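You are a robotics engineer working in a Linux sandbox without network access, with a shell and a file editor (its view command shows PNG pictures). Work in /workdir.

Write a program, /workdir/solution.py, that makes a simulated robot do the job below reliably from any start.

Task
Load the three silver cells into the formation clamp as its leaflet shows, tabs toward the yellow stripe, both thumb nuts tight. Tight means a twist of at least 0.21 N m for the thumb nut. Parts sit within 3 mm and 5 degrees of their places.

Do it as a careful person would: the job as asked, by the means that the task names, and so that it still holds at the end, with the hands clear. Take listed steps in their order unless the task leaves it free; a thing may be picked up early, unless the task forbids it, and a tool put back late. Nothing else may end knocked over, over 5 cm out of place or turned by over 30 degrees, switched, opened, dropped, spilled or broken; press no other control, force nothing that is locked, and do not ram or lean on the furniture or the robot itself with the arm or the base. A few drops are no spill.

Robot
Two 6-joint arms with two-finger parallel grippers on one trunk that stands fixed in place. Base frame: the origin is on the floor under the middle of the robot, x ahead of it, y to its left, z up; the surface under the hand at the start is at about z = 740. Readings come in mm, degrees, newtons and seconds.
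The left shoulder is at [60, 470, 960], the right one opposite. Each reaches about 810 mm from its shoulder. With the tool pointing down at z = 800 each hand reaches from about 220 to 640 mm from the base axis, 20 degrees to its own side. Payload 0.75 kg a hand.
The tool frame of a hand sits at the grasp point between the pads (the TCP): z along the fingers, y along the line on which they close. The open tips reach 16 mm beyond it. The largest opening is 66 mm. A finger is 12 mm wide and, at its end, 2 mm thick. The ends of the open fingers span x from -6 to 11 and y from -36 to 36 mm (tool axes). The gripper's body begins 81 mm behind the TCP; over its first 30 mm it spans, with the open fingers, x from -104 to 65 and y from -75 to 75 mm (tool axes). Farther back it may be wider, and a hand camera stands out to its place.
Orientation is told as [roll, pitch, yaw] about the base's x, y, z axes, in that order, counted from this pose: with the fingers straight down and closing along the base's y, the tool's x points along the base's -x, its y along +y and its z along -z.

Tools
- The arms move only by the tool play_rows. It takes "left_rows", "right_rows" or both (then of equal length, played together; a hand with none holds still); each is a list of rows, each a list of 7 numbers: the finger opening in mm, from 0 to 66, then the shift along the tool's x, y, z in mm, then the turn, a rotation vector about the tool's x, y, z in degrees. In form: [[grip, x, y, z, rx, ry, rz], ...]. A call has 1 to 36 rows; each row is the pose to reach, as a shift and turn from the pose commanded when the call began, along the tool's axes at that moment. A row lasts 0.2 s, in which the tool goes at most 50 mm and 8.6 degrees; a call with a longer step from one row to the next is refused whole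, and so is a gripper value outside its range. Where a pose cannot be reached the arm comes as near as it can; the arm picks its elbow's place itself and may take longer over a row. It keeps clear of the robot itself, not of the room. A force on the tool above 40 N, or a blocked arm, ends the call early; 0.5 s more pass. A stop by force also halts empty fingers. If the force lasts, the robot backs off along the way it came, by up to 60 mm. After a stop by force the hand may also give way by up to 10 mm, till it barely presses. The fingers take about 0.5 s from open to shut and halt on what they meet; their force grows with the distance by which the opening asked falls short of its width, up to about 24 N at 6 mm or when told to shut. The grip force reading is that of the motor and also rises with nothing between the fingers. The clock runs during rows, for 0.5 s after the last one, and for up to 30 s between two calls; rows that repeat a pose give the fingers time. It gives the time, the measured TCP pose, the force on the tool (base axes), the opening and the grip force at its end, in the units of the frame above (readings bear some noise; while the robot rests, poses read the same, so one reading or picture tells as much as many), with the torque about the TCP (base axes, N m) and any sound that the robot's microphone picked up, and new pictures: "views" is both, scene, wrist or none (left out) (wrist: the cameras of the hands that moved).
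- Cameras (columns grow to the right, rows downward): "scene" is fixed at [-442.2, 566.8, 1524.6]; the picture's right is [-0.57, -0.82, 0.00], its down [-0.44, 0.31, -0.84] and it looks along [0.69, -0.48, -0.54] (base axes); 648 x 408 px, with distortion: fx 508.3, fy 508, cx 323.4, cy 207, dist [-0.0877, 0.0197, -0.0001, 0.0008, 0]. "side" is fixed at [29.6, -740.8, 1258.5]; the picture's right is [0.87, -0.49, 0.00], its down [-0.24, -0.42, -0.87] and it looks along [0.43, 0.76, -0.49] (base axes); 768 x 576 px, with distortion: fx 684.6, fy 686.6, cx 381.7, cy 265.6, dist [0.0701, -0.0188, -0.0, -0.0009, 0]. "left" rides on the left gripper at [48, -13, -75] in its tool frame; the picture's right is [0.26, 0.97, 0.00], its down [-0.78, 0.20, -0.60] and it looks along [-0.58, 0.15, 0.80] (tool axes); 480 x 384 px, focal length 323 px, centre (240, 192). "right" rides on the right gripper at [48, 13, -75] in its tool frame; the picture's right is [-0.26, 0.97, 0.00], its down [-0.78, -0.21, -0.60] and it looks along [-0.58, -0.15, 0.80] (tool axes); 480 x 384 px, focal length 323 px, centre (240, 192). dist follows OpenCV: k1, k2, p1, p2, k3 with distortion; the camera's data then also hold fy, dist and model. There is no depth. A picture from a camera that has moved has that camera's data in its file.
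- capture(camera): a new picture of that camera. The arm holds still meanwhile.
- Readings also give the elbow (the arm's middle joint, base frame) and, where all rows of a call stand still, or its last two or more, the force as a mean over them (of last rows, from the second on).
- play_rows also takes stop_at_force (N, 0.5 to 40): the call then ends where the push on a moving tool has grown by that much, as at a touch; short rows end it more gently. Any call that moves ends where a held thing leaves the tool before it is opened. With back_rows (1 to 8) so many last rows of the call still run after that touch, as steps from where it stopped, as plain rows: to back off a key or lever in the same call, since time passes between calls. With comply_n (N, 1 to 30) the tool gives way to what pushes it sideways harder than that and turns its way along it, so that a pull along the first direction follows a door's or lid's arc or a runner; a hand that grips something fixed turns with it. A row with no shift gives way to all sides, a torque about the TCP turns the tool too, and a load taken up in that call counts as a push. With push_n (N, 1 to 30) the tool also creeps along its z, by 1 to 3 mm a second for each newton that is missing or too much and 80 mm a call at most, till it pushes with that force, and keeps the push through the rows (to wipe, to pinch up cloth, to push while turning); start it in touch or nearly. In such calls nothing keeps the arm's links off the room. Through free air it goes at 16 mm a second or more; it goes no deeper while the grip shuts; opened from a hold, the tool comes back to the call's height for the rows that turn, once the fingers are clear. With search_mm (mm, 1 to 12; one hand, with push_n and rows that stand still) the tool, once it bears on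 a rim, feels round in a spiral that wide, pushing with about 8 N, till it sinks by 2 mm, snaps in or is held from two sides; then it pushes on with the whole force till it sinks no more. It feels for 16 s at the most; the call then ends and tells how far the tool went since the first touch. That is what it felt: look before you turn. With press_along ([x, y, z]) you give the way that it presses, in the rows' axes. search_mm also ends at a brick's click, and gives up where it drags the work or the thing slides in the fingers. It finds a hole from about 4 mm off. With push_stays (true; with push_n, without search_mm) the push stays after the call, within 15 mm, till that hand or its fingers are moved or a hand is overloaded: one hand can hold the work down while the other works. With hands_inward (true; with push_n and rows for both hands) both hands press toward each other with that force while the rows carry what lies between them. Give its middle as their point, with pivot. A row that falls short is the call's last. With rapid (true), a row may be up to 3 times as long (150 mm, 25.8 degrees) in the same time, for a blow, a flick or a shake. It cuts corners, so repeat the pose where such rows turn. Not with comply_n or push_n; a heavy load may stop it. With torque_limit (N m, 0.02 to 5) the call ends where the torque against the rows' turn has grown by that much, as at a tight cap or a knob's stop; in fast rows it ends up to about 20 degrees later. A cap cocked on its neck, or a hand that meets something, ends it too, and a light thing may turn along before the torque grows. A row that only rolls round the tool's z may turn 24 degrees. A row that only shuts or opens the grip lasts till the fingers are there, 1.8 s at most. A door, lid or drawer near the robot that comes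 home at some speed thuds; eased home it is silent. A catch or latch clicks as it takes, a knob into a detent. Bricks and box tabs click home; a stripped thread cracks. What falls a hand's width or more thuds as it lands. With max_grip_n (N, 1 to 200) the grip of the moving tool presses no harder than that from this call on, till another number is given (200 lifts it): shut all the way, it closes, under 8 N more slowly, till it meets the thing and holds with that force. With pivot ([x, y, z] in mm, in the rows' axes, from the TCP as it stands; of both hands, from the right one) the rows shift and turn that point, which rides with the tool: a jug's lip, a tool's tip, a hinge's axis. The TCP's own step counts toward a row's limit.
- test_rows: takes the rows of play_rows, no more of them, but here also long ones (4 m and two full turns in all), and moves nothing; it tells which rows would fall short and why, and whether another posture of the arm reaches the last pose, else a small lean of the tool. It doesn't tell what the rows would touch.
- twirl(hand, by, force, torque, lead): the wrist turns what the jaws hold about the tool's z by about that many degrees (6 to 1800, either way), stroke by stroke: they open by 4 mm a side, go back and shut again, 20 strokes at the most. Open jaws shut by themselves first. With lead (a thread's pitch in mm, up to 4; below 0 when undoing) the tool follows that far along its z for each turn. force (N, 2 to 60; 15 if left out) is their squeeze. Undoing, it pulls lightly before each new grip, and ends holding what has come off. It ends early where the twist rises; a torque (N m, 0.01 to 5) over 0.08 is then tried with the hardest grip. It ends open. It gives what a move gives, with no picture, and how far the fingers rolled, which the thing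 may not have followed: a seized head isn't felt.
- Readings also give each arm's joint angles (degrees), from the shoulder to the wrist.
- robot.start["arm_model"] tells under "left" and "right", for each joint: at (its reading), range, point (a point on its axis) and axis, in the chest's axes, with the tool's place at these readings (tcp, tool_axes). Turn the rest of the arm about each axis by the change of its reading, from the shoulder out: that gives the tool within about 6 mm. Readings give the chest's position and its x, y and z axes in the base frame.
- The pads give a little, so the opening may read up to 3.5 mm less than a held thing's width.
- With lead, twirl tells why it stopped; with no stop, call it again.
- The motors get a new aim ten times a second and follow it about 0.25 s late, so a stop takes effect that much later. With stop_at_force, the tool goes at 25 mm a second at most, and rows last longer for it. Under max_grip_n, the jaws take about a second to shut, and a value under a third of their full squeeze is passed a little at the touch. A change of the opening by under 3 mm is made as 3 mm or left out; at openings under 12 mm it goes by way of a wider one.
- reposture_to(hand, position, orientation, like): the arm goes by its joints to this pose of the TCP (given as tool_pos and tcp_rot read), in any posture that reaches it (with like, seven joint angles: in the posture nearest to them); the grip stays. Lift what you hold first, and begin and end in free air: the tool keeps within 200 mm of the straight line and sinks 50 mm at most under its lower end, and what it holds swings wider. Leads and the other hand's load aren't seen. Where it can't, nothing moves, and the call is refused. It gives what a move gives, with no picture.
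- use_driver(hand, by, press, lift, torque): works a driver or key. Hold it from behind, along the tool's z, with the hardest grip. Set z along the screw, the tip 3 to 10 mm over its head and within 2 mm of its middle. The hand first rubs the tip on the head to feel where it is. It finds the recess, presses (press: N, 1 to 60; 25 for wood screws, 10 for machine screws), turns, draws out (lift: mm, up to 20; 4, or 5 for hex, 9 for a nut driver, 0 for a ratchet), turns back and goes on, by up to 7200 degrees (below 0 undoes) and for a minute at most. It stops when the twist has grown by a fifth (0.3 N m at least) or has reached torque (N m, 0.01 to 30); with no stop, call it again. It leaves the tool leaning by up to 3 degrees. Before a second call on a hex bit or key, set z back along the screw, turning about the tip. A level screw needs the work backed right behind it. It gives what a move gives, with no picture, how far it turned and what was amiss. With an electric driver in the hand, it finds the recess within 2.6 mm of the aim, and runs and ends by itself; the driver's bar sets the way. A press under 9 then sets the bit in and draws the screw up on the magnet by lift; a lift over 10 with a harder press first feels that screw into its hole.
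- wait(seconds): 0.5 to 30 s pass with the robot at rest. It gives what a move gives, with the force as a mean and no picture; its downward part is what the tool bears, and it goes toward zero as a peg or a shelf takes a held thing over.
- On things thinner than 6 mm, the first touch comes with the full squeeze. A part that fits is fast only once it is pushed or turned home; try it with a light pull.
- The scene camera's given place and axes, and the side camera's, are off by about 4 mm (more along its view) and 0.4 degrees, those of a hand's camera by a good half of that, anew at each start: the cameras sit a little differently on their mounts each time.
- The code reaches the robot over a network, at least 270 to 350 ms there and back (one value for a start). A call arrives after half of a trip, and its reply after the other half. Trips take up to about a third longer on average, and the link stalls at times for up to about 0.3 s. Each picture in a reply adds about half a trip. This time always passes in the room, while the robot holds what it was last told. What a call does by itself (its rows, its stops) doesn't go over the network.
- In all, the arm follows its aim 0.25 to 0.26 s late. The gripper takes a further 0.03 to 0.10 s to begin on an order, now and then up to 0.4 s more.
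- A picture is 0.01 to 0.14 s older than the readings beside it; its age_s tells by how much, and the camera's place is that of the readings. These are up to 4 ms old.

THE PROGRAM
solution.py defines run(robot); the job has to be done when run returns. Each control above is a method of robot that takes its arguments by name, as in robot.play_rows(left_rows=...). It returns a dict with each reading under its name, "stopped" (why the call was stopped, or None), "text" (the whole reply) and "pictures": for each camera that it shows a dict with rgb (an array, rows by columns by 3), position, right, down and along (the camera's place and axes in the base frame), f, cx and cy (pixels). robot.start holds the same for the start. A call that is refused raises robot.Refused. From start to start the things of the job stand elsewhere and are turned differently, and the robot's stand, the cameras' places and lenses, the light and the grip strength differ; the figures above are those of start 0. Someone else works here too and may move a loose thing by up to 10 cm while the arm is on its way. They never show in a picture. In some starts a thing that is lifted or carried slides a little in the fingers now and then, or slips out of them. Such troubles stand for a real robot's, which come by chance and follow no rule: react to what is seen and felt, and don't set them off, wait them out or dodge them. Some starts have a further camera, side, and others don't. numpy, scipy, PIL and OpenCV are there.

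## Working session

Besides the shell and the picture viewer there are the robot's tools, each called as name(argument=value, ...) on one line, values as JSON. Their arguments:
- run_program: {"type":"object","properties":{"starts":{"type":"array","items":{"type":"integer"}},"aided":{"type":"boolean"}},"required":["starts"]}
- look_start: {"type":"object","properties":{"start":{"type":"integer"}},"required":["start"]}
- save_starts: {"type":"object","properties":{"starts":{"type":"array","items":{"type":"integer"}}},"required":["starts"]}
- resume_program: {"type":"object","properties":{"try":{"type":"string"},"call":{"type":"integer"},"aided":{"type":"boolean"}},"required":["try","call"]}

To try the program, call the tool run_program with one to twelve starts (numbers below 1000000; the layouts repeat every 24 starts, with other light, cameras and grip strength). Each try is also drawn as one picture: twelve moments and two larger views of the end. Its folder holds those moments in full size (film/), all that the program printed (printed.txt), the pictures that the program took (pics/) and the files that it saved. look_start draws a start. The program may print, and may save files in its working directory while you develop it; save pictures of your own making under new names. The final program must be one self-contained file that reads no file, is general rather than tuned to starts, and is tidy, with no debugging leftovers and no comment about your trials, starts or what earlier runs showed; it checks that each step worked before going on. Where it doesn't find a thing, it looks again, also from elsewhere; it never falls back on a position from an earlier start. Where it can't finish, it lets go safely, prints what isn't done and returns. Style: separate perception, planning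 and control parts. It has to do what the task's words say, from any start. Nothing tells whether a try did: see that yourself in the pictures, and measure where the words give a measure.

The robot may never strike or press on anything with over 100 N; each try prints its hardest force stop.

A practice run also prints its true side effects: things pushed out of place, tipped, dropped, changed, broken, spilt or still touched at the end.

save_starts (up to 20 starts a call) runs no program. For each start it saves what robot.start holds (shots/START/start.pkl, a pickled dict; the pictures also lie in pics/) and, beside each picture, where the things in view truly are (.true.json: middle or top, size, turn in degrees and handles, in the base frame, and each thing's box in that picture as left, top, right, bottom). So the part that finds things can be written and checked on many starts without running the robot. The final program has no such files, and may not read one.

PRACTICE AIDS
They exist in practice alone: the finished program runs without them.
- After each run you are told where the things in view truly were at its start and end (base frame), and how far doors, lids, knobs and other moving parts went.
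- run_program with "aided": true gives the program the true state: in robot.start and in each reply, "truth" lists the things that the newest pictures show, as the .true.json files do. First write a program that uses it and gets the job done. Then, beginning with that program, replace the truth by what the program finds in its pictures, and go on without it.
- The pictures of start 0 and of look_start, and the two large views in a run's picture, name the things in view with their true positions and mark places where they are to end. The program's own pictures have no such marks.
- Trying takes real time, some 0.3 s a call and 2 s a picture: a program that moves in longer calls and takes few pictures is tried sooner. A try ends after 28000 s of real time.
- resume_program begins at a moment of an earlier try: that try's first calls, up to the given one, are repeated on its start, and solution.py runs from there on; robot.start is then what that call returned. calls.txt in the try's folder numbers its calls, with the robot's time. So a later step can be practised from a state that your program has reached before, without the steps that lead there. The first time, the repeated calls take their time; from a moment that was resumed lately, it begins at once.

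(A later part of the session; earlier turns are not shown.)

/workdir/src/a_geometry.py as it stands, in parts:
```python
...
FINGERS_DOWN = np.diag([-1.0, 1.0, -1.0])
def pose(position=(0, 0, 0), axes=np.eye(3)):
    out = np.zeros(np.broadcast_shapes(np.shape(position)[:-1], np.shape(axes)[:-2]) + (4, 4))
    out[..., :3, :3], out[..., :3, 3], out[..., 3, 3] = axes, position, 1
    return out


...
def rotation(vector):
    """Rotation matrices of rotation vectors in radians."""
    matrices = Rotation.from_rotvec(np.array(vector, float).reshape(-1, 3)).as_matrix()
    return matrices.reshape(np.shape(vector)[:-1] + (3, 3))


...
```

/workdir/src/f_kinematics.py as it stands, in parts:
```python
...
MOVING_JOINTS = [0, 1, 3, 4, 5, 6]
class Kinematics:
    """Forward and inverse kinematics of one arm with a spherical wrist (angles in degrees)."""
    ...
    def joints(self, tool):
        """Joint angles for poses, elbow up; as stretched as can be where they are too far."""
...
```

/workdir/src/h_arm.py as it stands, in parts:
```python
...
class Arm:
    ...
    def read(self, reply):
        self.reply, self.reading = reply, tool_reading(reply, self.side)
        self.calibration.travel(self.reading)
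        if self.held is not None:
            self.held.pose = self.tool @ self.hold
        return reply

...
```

run_program(starts=[11])

```text
start 11: the program ran to its end; ended at 923 s after 706 calls; force stops 0; side effects: none; picture: runs/010_start11/film.png
truly, at the start (base frame, mm): cell carrier middle [357.0, 185.0, 754.0], turned -90.0 degrees; bare pouch cell middle [346.0, -205.0, 758.0], turned -90.0 degrees; cell carrier middle [465.0, 185.0, 754.0], turned -90.0 degrees; bare pouch cell middle [454.0, -205.0, 758.0], turned -90.0 degrees; cell carrier middle [573.0, 185.0, 754.0], turned -90.0 degrees; bare pouch cell middle [562.0, -205.0, 758.0], turned -90.0 degrees; pressure plate middle [585.0, -30.0, 752.0], turned -90.0 degrees; die spring middle [335.0, -339.0, 760.0], turned -123.0 degrees; die spring middle [398.0, -117.0, 760.0], turned 74.0 degrees; bridge bar middle [340.0, -30.0, 752.0], turned -90.0 degrees; thumb nut middle [469.0, -335.0, 755.0], turned 178.0 degrees; thumb nut middle [594.0, -342.0, 755.0], turned -25.0 degrees; clamp base middle [471.0, -30.0, 800.0], turned -90.0 degrees; clamp kit board middle [465.0, -30.0, 748.0], turned -90.0 degrees; work t-shirt middle [484.0, -494.0, 786.0], its own corners (two of the hem, then the upper outer ends) [[442.0, -591.0, 742.0], [460.0, -560.0, 741.0], [523.0, -591.0, 770.0], [510.0, -589.0, 744.0]], the middle of its top edge [506.0, -435.0, 819.0], 12% lying open
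truly, at the end (base frame, mm): cell carrier middle [357.0, 185.0, 754.0], turned -90.0 degrees; bare pouch cell middle [346.0, -205.0, 758.0], turned -90.0 degrees; cell carrier middle [465.0, 185.0, 754.0], turned -90.0 degrees; bare pouch cell middle [454.0, -205.0, 758.0], turned -90.0 degrees; cell carrier middle [573.0, 185.0, 754.0], turned -90.0 degrees; bare pouch cell middle [562.0, -205.0, 758.0], turned -90.0 degrees; pressure plate middle [585.0, -30.0, 752.0], turned -90.0 degrees; die spring middle [335.0, -339.0, 760.0], turned -123.0 degrees; die spring middle [398.0, -117.0, 760.0], turned 74.0 degrees; bridge bar middle [340.0, -30.0, 752.0], turned -90.0 degrees; thumb nut middle [469.0, -335.0, 755.0], turned 178.0 degrees; thumb nut middle [594.0, -342.0, 755.0], turned -25.0 degrees; clamp base middle [471.0, -30.0, 800.0], turned -90.0 degrees; clamp kit board middle [465.0, -30.0, 748.0], turned -90.0 degrees; work t-shirt middle [484.0, -494.0, 786.0], its own corners (two of the hem, then the upper outer ends) [[442.0, -591.0, 742.0], [460.0, -560.0, 741.0], [523.0, -591.0, 770.0], [510.0, -589.0, 744.0]], the middle of its top edge [506.0, -435.0, 819.0], 12% lying open; knurled nut middle [592.0, 450.0, 795.0], turned -90.0 degrees
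(0, 0) lat [1.9 1.4 0.9 1.1 1.0 1.0 1.0 1.8 1.3 1.1 1.8] z [ 5.3 10.3  9.8  8.3  8.6  7.3  6.7  6.5  4.0  2.5  4.3] yaw 0.20 tilt 0.33
(0, 1) lat [1.6 1.6 1.6 1.2 1.2 1.0 0.5 1.1 1.4 1.4 0.7] z [2.7 3.1 4.0 4.2 5.2 6.4 6.5 3.8 3.1 4.4 2.9] yaw 0.17 tilt 0.83
(0, 2) lat [1.5 1.9 1.6 1.7 1.8 0.5 0.8 0.8 0.7 0.9 1.1] z [ 0.7  3.1  4.4  8.1 12.3 12.5 12.6 10.1  8.3  5.8  2.5] yaw 0.16 tilt 0.84
(1, 0) lat [2.1 1.8 1.4 1.4 1.1 1.8 1.3 1.3 1.9 0.9 1.9] z [2.0 2.4 2.6 2.6 2.8 2.4 3.3 2.8 2.7 1.3 3.3] yaw 0.26 tilt 0.30
(1, 1) lat [1.3 1.7 1.5 1.3 1.0 0.7 0.9 1.1 1.1 1.5 1.4] z [0.8 1.4 2.1 1.1 1.8 2.2 2.9 3.5 2.8 2.7 2.9] yaw 0.15 tilt 0.87
(1, 2) lat [1.3 2.0 1.5 1.4 1.0 0.9 1.2 0.6 0.9 0.7 1.1] z [0.6 1.0 4.1 4.8 5.2 5.3 5.5 3.9 2.4 1.1 1.7] yaw 0.18 tilt 0.81
(2, 0) lat [2.8 1.8 0.9 1.9 1.6 1.6 1.6 1.2 1.2 1.7 1.6] z [3.1 0.9 0.9 1.6 1.9 2.4 2.4 1.1 0.8 1.7 1.2] yaw 0.19 tilt 0.28
(2, 1) lat [1.6 2.3 2.4 1.0 0.7 0.8 1.0 0.7 0.9 1.5 0.9] z [1.5 1.7 1.8 0.7 1.2 2.0 2.4 0.7 0.8 1.1 0.9] yaw 0.13 tilt 0.72
(2, 2) lat [1.2 1.9 2.5 1.4 1.2 0.5 0.9 1.0 0.5 1.9 1.0] z [0.4 1.0 1.6 1.1 1.4 1.5 2.0 0.9 1.1 1.5 1.2] yaw 0.17 tilt 0.71
cpu 2
```

```bash
cd /workdir; grep "mode 2" runs/010_start11/exp.txt | cut -c1-220; python3 - <<'EOF'
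import pickle,glob
exec(''.join(open(f).read() for f in ['src/a_geometry.py','src/b_models.py','src/c_vision.py','src/d_calibration.py','src/f_kinematics.py']))
np.set_printoptions(suppress=True,linewidth=200,precision=2,floatmode='fixed',sign=' ')
L=pickle.load(open('/workdir/runs/010_start11/calls.pkl','rb'))
st=L[0][2]; h='right'; K=Kinematics(st,h); i=0
for n,kw,r in L[1:]:
    if n=='reposture_to' and kw['hand']==h: cmd=pose(kw['position'],Rotation.from_euler('xyz',kw['orientation'],degrees=True).as_matrix()@FINGERS_DOWN); pq=K.joints(cmd); pr=pq
    if h+'_rows' not in kw: continue
    row=kw[h+'_rows'][-1]; cmd=cmd@pose(row[1:4],rotation(np.radians(row[4:]))); i+=1
    qr=np.array(r[h+'_joint angles'])[MOVING_JOINTS]; qc=K.joints(cmd)
    if 26<i<40 or 13*38<i<13*39+1: print(i,'dcmd',qc-pq,'dq',qr-pr,'lag',qc-qr)
    pq,pr=qc,qr
EOF
```

```text
slack 24 mode 2: (1.3 -0.8 0.9) (1.0 2.4 -0.9) (-1.9 0.0 -7.0) (-1.1 -0.7 -11.0) (1.2 -0.7 -11.5) (0.4 -0.0 -11.6) (-0.8 -0.5 -11.7) (-0.4 -0.4 -9.6) (0.6 0.6 -1.9) (0.8 0.8 -1.2) (-0.9 0.6 -0.3) 
slack 22 mode 2: (0.4 -0.4 0.7) (-0.3 1.6 0.3) (1.1 1.2 -2.4) (-1.2 -0.7 -5.9) (-1.3 -0.8 -12.5) (0.2 -0.3 -12.4) (0.2 -0.3 -12.2) (-0.2 -0.6 -10.0) (0.7 -0.1 -7.5) (0.1 -0.2 -6.5) (-1.3 -0.1 -3.1) 
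slack 16 mode 2: (2.6 -0.5 1.0) (1.0 -1.7 -2.8) (-0.1 -0.8 1.1) (2.0 1.9 1.4) (-2.5 -2.0 -14.5) (-0.5 -0.7 -14.5) (0.4 0.4 -15.8) (0.4 0.4 -13.6) (-0.4 -0.4 -11.9) (-0.4 -0.4 -8.7) (-0.5 -0.8 -5.0) 
slack 16 mode 2: (0.7 -1.3 0.2) (1.4 -0.9 0.9) (2.6 0.1 0.2) (0.4 -0.1 -6.6) (-0.8 -1.3 -14.9) (-0.4 -0.3 -14.2) (1.2 0.5 -13.5) (0.4 -0.4 -11.4) (0.1 -0.6 -9.9) (-0.9 -0.1 -6.6) (-0.5 0.3 -0.4) 
slack 21 mode 2: (0.8 -0.2 0.4) (-1.2 0.8 -6.9) (-1.1 0.2 -5.9) (-0.3 0.9 -6.8) (-0.5 0.9 -7.8) (0.2 -0.2 -10.5) (0.1 -0.2 -10.3) (0.2 -1.4 -5.2) (-0.1 0.9 -5.9) (-0.1 0.1 -3.5) (-0.3 -0.2 -1.3) 
slack 21 mode 2: (1.3 -0.6 0.5) (1.9 -0.0 0.6) (-0.5 0.8 -5.0) (-2.3 -0.8 -11.9) (-0.7 0.3 -11.1) (0.6 -0.3 -11.4) (0.8 -0.0 -11.2) (0.7 0.1 -9.0) (-0.1 -0.7 -8.7) (-1.3 -0.7 -5.3) (0.9 1.6 0.6) 
slack 41 mode 2: (0.1 1.6 -0.2) (3.2 0.6 -1.4) (-1.0 -1.1 -7.2) (-1.5 -0.5 -9.3) (0.0 0.2 -8.8) (0.0 0.1 -8.6) (-0.4 -0.5 -9.3) (-0.4 -0.6 -7.0) (0.3 0.1 -3.5) (0.6 0.1 -0.2) (1.7 0.4 1.9) 
slack 45 mode 2: (1.4 -0.4 -0.6) (1.5 0.8 1.5) (0.1 0.3 -3.0) (-0.2 0.2 -2.3) (-1.6 -0.2 -1.3) (-0.1 1.2 -2.7) (-0.2 0.4 -3.0) (-0.2 0.4 -1.0) (-0.1 0.5 1.0) (-0.2 0.2 1.0) (0.8 0.6 3.1) 
slack 44 mode 2: (1.0 0.2 1.0) (1.8 0.2 -0.2) (0.1 -1.5 -5.4) (-0.9 -0.7 -1.1) (-0.2 0.2 -0.2) (0.0 0.4 -0.4) (0.1 0.5 -0.4) (0.5 0.8 1.5) (-0.1 0.4 -0.5) (0.1 -0.1 1.7) (0.2 -0.8 0.4) 
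slack 43 mode 2: (0.9 -0.8 -0.8) (1.3 0.9 0.4) (0.9 1.4 2.3) (-0.3 0.7 -1.9) (-1.0 0.3 -2.2) (-1.3 0.0 -4.7) (-0.9 -0.7 -4.9) (-0.2 -0.3 -2.1) (-0.1 -0.2 -0.1) (1.0 0.8 1.7) (1.1 0.6 -0.4) 
slack 42 mode 2: (0.5 0.2 0.1) (1.6 1.5 0.8) (0.2 0.5 -0.1) (-0.4 -0.3 -1.7) (-0.5 -0.4 -2.0) (-0.6 -0.3 -2.1) (-2.2 -0.4 -2.1) (0.2 0.7 0.5) (1.5 1.6 2.3) (1.0 0.3 0.2) (0.1 0.3 1.8) 
slack 41 mode 2: (1.5 -0.9 -0.0) (1.1 0.5 0.7) (1.9 1.7 2.1) (-2.5 -0.6 -6.1) (-1.2 0.4 -8.4) (-1.2 0.6 -7.7) (-0.3 1.0 -7.4) (0.0 -0.2 -5.8) (0.0 -0.2 -3.8) (-0.1 -0.2 -0.8) (-0.3 -0.4 -1.3) 
slack 175 mode 2: (-0.0 0.7 -0.0) (1.5 1.5 0.7) (2.3 1.5 1.9) (-0.2 -1.2 0.1) (0.1 -1.5 -1.3) (-0.6 -0.2 -1.2) (-0.6 -0.2 -1.2) (-0.7 -0.4 -0.0) (-0.3 -0.4 -1.4) (2.6 1.7 1.4) (0.9 0.2 1.3) 
slack 170 mode 2: (-1.0 -0.6 0.3) (2.3 0.8 1.5) (2.4 1.7 1.8) (0.4 0.3 -1.4) (0.3 0.1 -1.7) (0.2 -0.0 -1.8) (-1.3 -1.3 -3.4) (-1.1 -1.2 -1.7) (0.1 0.2 0.2) (1.4 1.6 2.7) (-0.5 0.3 -1.2) 
slack 172 mode 2: (0.3 -1.0 0.6) (1.9 1.2 1.4) (2.3 2.0 1.8) (-0.5 0.1 -0.7) (-1.1 -0.5 -2.2) (-0.6 -0.1 -2.5) (-0.7 -0.1 -2.6) (-0.0 0.4 -0.7) (-0.2 0.0 1.2) (1.4 1.0 0.6) (-0.7 -0.2 -0.7) 
slack 175 mode 2: (-0.0 0.0 -0.1) (0.9 0.8 1.2) (2.1 1.9 2.1) (1.2 1.2 0.8) (-1.1 -0.3 -0.6) (-0.5 0.1 -0.8) (-0.7 0.1 -1.0) (-0.9 -0.5 -1.2) (0.9 -0.6 0.3) (1.2 1.1 1.7) (1.0 1.2 1.8) 
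slack 169 mode 2: (-0.4 0.9 -0.5) (1.1 1.6 0.3) (0.3 0.3 -0.2) (1.2 0.5 1.7) (1.9 0.3 1.1) (-0.2 -0.4 -0.8) (-0.3 -0.5 -1.2) (-0.5 -0.9 0.0) (0.4 0.1 -0.3) (1.0 0.3 -0.1) (0.8 0.8 1.2) 
slack 173 mode 2: (-1.1 -1.8 -0.2) (0.4 0.6 0.4) (1.6 1.8 0.5) (1.4 1.7 1.2) (0.4 0.4 -0.8) (0.1 -0.0 -0.9) (-0.0 -0.1 -1.0) (-0.5 -0.4 0.6) (0.0 0.2 1.9) (0.8 0.6 0.7) (-0.2 -0.2 -0.7) 
27 dcmd [  0.36 -14.68  20.39   0.13  -4.40  -0.31] dq [  0.00 -14.50  20.50   0.50  -4.60  -0.90] lag [ 0.35 -1.92 -0.46 -0.04  0.15  0.22]
28 dcmd [  0.03  11.86 -18.11  -0.21   6.16   1.03] dq [  0.00   9.90 -16.50   0.00   5.70   0.50] lag [ 0.38  0.04 -2.07 -0.25  0.62  0.76]
29 dcmd [ 0.22  1.12 -1.34  0.04 -0.46  0.38] dq [ 0.30  1.90 -3.00 -0.40  0.80  1.00] lag [ 0.30 -0.74 -0.41  0.19 -0.64  0.13]
30 dcmd [ 0.03 -0.15  0.88  0.32 -0.73 -0.46] dq [ 0.00  0.20  0.50  0.50 -1.10 -0.10] lag [ 0.33 -1.09 -0.03  0.01 -0.27 -0.23]
31 dcmd [-0.08 -0.42  0.96 -0.06 -0.18 -0.45] dq [ 0.00  0.00  1.30  0.10 -0.40 -0.10] lag [ 0.25 -1.51 -0.38 -0.15 -0.06 -0.58]
32 dcmd [-0.01 -0.60  1.21 -0.28 -1.40 -0.54] dq [ 0.00  0.00  1.10 -0.30 -1.30 -0.90] lag [ 0.24 -2.11 -0.27 -0.13 -0.16 -0.22]
33 dcmd [ 0.02 -0.33  0.69 -0.07 -0.94  0.28] dq [ 0.10 -0.10  0.40 -0.40 -0.80  0.00] lag [ 0.15 -2.34  0.02  0.20 -0.30  0.07]
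34 dcmd [ 0.08 -0.13  0.26  0.15 -0.11  0.32] dq [ 0.00 -0.20  0.40  0.30 -0.30  0.00] lag [ 0.23 -2.27 -0.12  0.05 -0.11  0.39]
35 dcmd [ 0.03 -0.09  0.16  0.01 -0.06  0.20] dq [ 0.00 -0.40  0.80  0.00 -0.40  0.00] lag [ 0.26 -1.96 -0.76  0.06  0.23  0.59]
36 dcmd [ 0.01  0.10 -0.18 -0.06 -0.10  0.20] dq [ 0.00 -0.10  0.10  0.00 -0.10  0.50] lag [ 0.26 -1.75 -1.04  0.01  0.23  0.29]
37 dcmd [-0.02  0.16 -0.29  0.05  0.09 -0.32] dq [ 0.00  0.00 -1.00 -0.10  0.60  0.10] lag [ 0.24 -1.59 -0.33  0.16 -0.28 -0.13]
38 dcmd [-0.02 -0.06  0.29  0.05 -0.06 -0.30] dq [ 0.00  0.00  0.40  0.00 -0.50  0.00] lag [ 0.22 -1.65 -0.44  0.21  0.16 -0.43]
39 dcmd [-0.03 -0.05  0.41  0.07 -0.12 -0.44] dq [ 0.00  0.00  0.40  0.30 -0.10 -0.80] lag [ 0.20 -1.70 -0.43 -0.02  0.13 -0.07]
495 dcmd [  1.54 -10.37   5.74   0.26   4.13   1.75] dq [ 1.40 -9.10  5.40  0.30  4.60  1.30] lag [ 0.18 -1.81  0.33  0.04 -0.34  0.12]
496 dcmd [-2.08  7.13 -6.53  0.00 -0.60 -2.08] dq [-1.50  5.70 -5.30  0.00 -0.80 -1.50] lag [-0.40 -0.38 -0.90  0.04 -0.15 -0.47]
497 dcmd [-0.34  1.42 -0.50 -0.11 -1.64 -0.29] dq [-0.30  1.40 -0.40 -0.20 -1.80 -0.20] lag [-0.44 -0.36 -1.00  0.13  0.01 -0.56]
498 dcmd [-0.03  0.16  0.18 -0.10 -0.27 -0.08] dq [ 0.00  0.10 -0.10  0.00 -0.50  0.00] lag [-0.47 -0.30 -0.72  0.03  0.24 -0.64]
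499 dcmd [-0.02  0.10  0.42 -0.07 -0.21 -0.09] dq [-0.10  0.00  0.20  0.00 -0.40  0.00] lag [-0.39 -0.20 -0.50 -0.04  0.43 -0.73]
500 dcmd [ 0.01  0.12  0.67  0.02 -0.47 -0.10] dq [-0.10  0.30  0.40  0.00  0.00 -0.70] lag [-0.28 -0.39 -0.24 -0.02 -0.03 -0.13]
501 dcmd [ 0.05  0.06 -0.08  0.16 -0.12  0.47] dq [ 0.00  0.20  0.00 -0.10 -0.10  0.40] lag [-0.23 -0.52 -0.32  0.24 -0.05 -0.06]
502 dcmd [ 0.07  0.05 -0.08  0.23 -0.09  0.05] dq [ 0.00  0.00  0.00  0.50  0.00  0.00] lag [-0.16 -0.48 -0.39 -0.03 -0.15 -0.02]
503 dcmd [-0.01  0.04 -0.07 -0.04 -0.08 -0.10] dq [ 0.00  0.00  0.00  0.00  0.00  0.00] lag [-0.18 -0.43 -0.46 -0.07 -0.22 -0.11]
504 dcmd [-0.01  0.12 -0.02 -0.04 -0.20 -0.09] dq [ 0.00  0.10  0.00  0.00  0.00  0.00] lag [-0.19 -0.42 -0.48 -0.11 -0.42 -0.20]
505 dcmd [-0.01  0.24  0.04 -0.02 -0.42 -0.10] dq [ 0.00  0.50  0.00  0.00 -0.30  0.00] lag [-0.20 -0.67 -0.44 -0.13 -0.54 -0.31]
506 dcmd [ 0.01  0.17  0.08  0.03 -0.35 -0.11] dq [ 0.00  0.00 -0.10  0.00 -0.90  0.00] lag [-0.19 -0.50 -0.26 -0.10  0.01 -0.41]
507 dcmd [ 0.01  0.12  0.78  0.02 -0.58 -0.10] dq [ 0.00  0.00  0.80 -0.10 -0.80 -0.10] lag [-0.17 -0.38 -0.28  0.02  0.22 -0.41]
```

```bash
cd /workdir && python3 - <<'EOF'
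import pickle,glob
exec(''.join(open(f).read() for f in ['src/a_geometry.py','src/b_models.py','src/c_vision.py','src/d_calibration.py','src/f_kinematics.py']))
np.set_printoptions(suppress=True,linewidth=200,precision=2,floatmode='fixed',sign=' ')
L=pickle.load(open('/workdir/runs/010_start11/calls.pkl','rb'))
st=L[0][2]; h='right'; K=Kinematics(st,h); D=[]; p=-1
for n,kw,r in L[1:]:
    if n=='reposture_to' and kw['hand']==h: cmd=pose(kw['position'],Rotation.from_euler('xyz',kw['orientation'],degrees=True).as_matrix()@FINGERS_DOWN); pq=K.joints(cmd); pr=pq; p+=1
    if h+'_rows' not in kw: continue
    row=kw[h+'_rows'][-1]; cmd=cmd@pose(row[1:4],rotation(np.radians(row[4:])))
    qr=np.array(r[h+'_joint angles'])[MOVING_JOINTS]; qc=K.joints(cmd)
    D.append(np.r_[p,qc-pq,qr-pr,qc-qr]); pq,pr=qc,qr
D=np.array(D)
for p in range(3):
  print('pose',p)
  for j in range(6):
    d=D[D[:,0]==p]; dc,dq,lag=d[:,1+j],d[:,7+j],d[:,13+j]; s=''
    for name,m in(('big+',dc>2),('small+',(dq>.25)&(dc>.1)&(dc<2)),('small-',(dq<-.25)&(dc<-.1)&(dc>-2)),('big-',dc<-2)):
        s+=' %s %3d %5.2f±%.2f'%(name,m.sum(),lag[m].mean() if m.any() else 0,lag[m].std() if m.any() else 0)
    m=np.abs(dc)<.12; print(j,s,' idle move rms %.2f'%dq[m].std(),'range',np.percentile(lag,[2,98]))
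EOF
```

```text
pose 0
0  big+   1  0.36±0.00 small+  12  0.32±0.11 small-  10 -0.31±0.11 big-   1 -0.40±0.00  idle move rms 0.04 range [-0.36  0.41]
1  big+  18 -0.30±0.37 small+  12 -0.63±0.27 small-  17 -2.31±0.33 big-  18 -2.10±0.31  idle move rms 0.15 range [-2.55  0.04]
2  big+  24 -0.17±0.63 small+  79 -0.41±0.51 small-  16 -0.69±0.34 big-  21 -1.56±0.78  idle move rms 0.44 range [-2.31  0.54]
3  big+   0  0.00±0.00 small+  27  0.11±0.11 small-  21 -0.03±0.10 big-   0  0.00±0.00  idle move rms 0.14 range [-0.27  0.36]
4  big+  20  0.36±0.48 small+  19  0.07±0.43 small-  86 -0.11±0.39 big-  17 -0.11±0.43  idle move rms 0.45 range [-0.83  0.95]
5  big+   4  0.41±0.14 small+  26  0.26±0.16 small-  30 -0.23±0.14 big-   1 -0.36±0.00  idle move rms 0.13 range [-0.53  0.51]
pose 1
0  big+   2  0.26±0.03 small+  11  0.32±0.06 small-   6 -0.23±0.13 big-   2 -0.36±0.06  idle move rms 0.04 range [-0.35  0.41]
1  big+  18 -0.26±0.28 small+  20 -0.54±0.24 small-   0  0.00±0.00 big-  18 -2.03±0.21  idle move rms 0.10 range [-2.27 -0.04]
2  big+  16 -0.44±0.37 small+  54 -0.62±0.38 small-  20 -1.00±0.39 big-  18 -1.58±0.47  idle move rms 0.25 range [-1.94  0.13]
3  big+   0  0.00±0.00 small+  29  0.20±0.13 small-  29  0.01±0.15 big-   0  0.00±0.00  idle move rms 0.14 range [-0.19  0.50]
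4  big+  16  0.27±0.25 small+  15  0.12±0.24 small-  82 -0.09±0.26 big-   6 -0.18±0.25  idle move rms 0.31 range [-0.59  0.59]
5  big+   7  0.36±0.22 small+  20  0.32±0.15 small-  38 -0.25±0.22 big-   3 -0.25±0.08  idle move rms 0.14 range [-0.62  0.53]
pose 2
0  big+   7  0.30±0.16 small+  15  0.28±0.13 small-   9 -0.32±0.15 big-   8 -0.31±0.08  idle move rms 0.05 range [-0.43  0.42]
1  big+  18 -0.33±0.18 small+  55 -0.41±0.14 small-   0  0.00±0.00 big-  18 -1.56±0.16  idle move rms 0.09 range [-1.66 -0.11]
2  big+  14  0.03±0.19 small+  41 -0.11±0.18 small-  14 -0.73±0.19 big-  15 -0.87±0.25  idle move rms 0.15 range [-1.05  0.31]
3  big+   0  0.00±0.00 small+  10  0.06±0.15 small-  10 -0.03±0.09 big-   0  0.00±0.00  idle move rms 0.11 range [-0.26  0.28]
4  big+  18  0.15±0.24 small+   6  0.18±0.17 small-  98 -0.18±0.25 big-  10 -0.26±0.24  idle move rms 0.19 range [-0.62  0.39]
5  big+   8  0.18±0.15 small+  20  0.14±0.16 small-  19 -0.37±0.13 big-   6 -0.41±0.07  idle move rms 0.16 range [-0.63  0.43]
```

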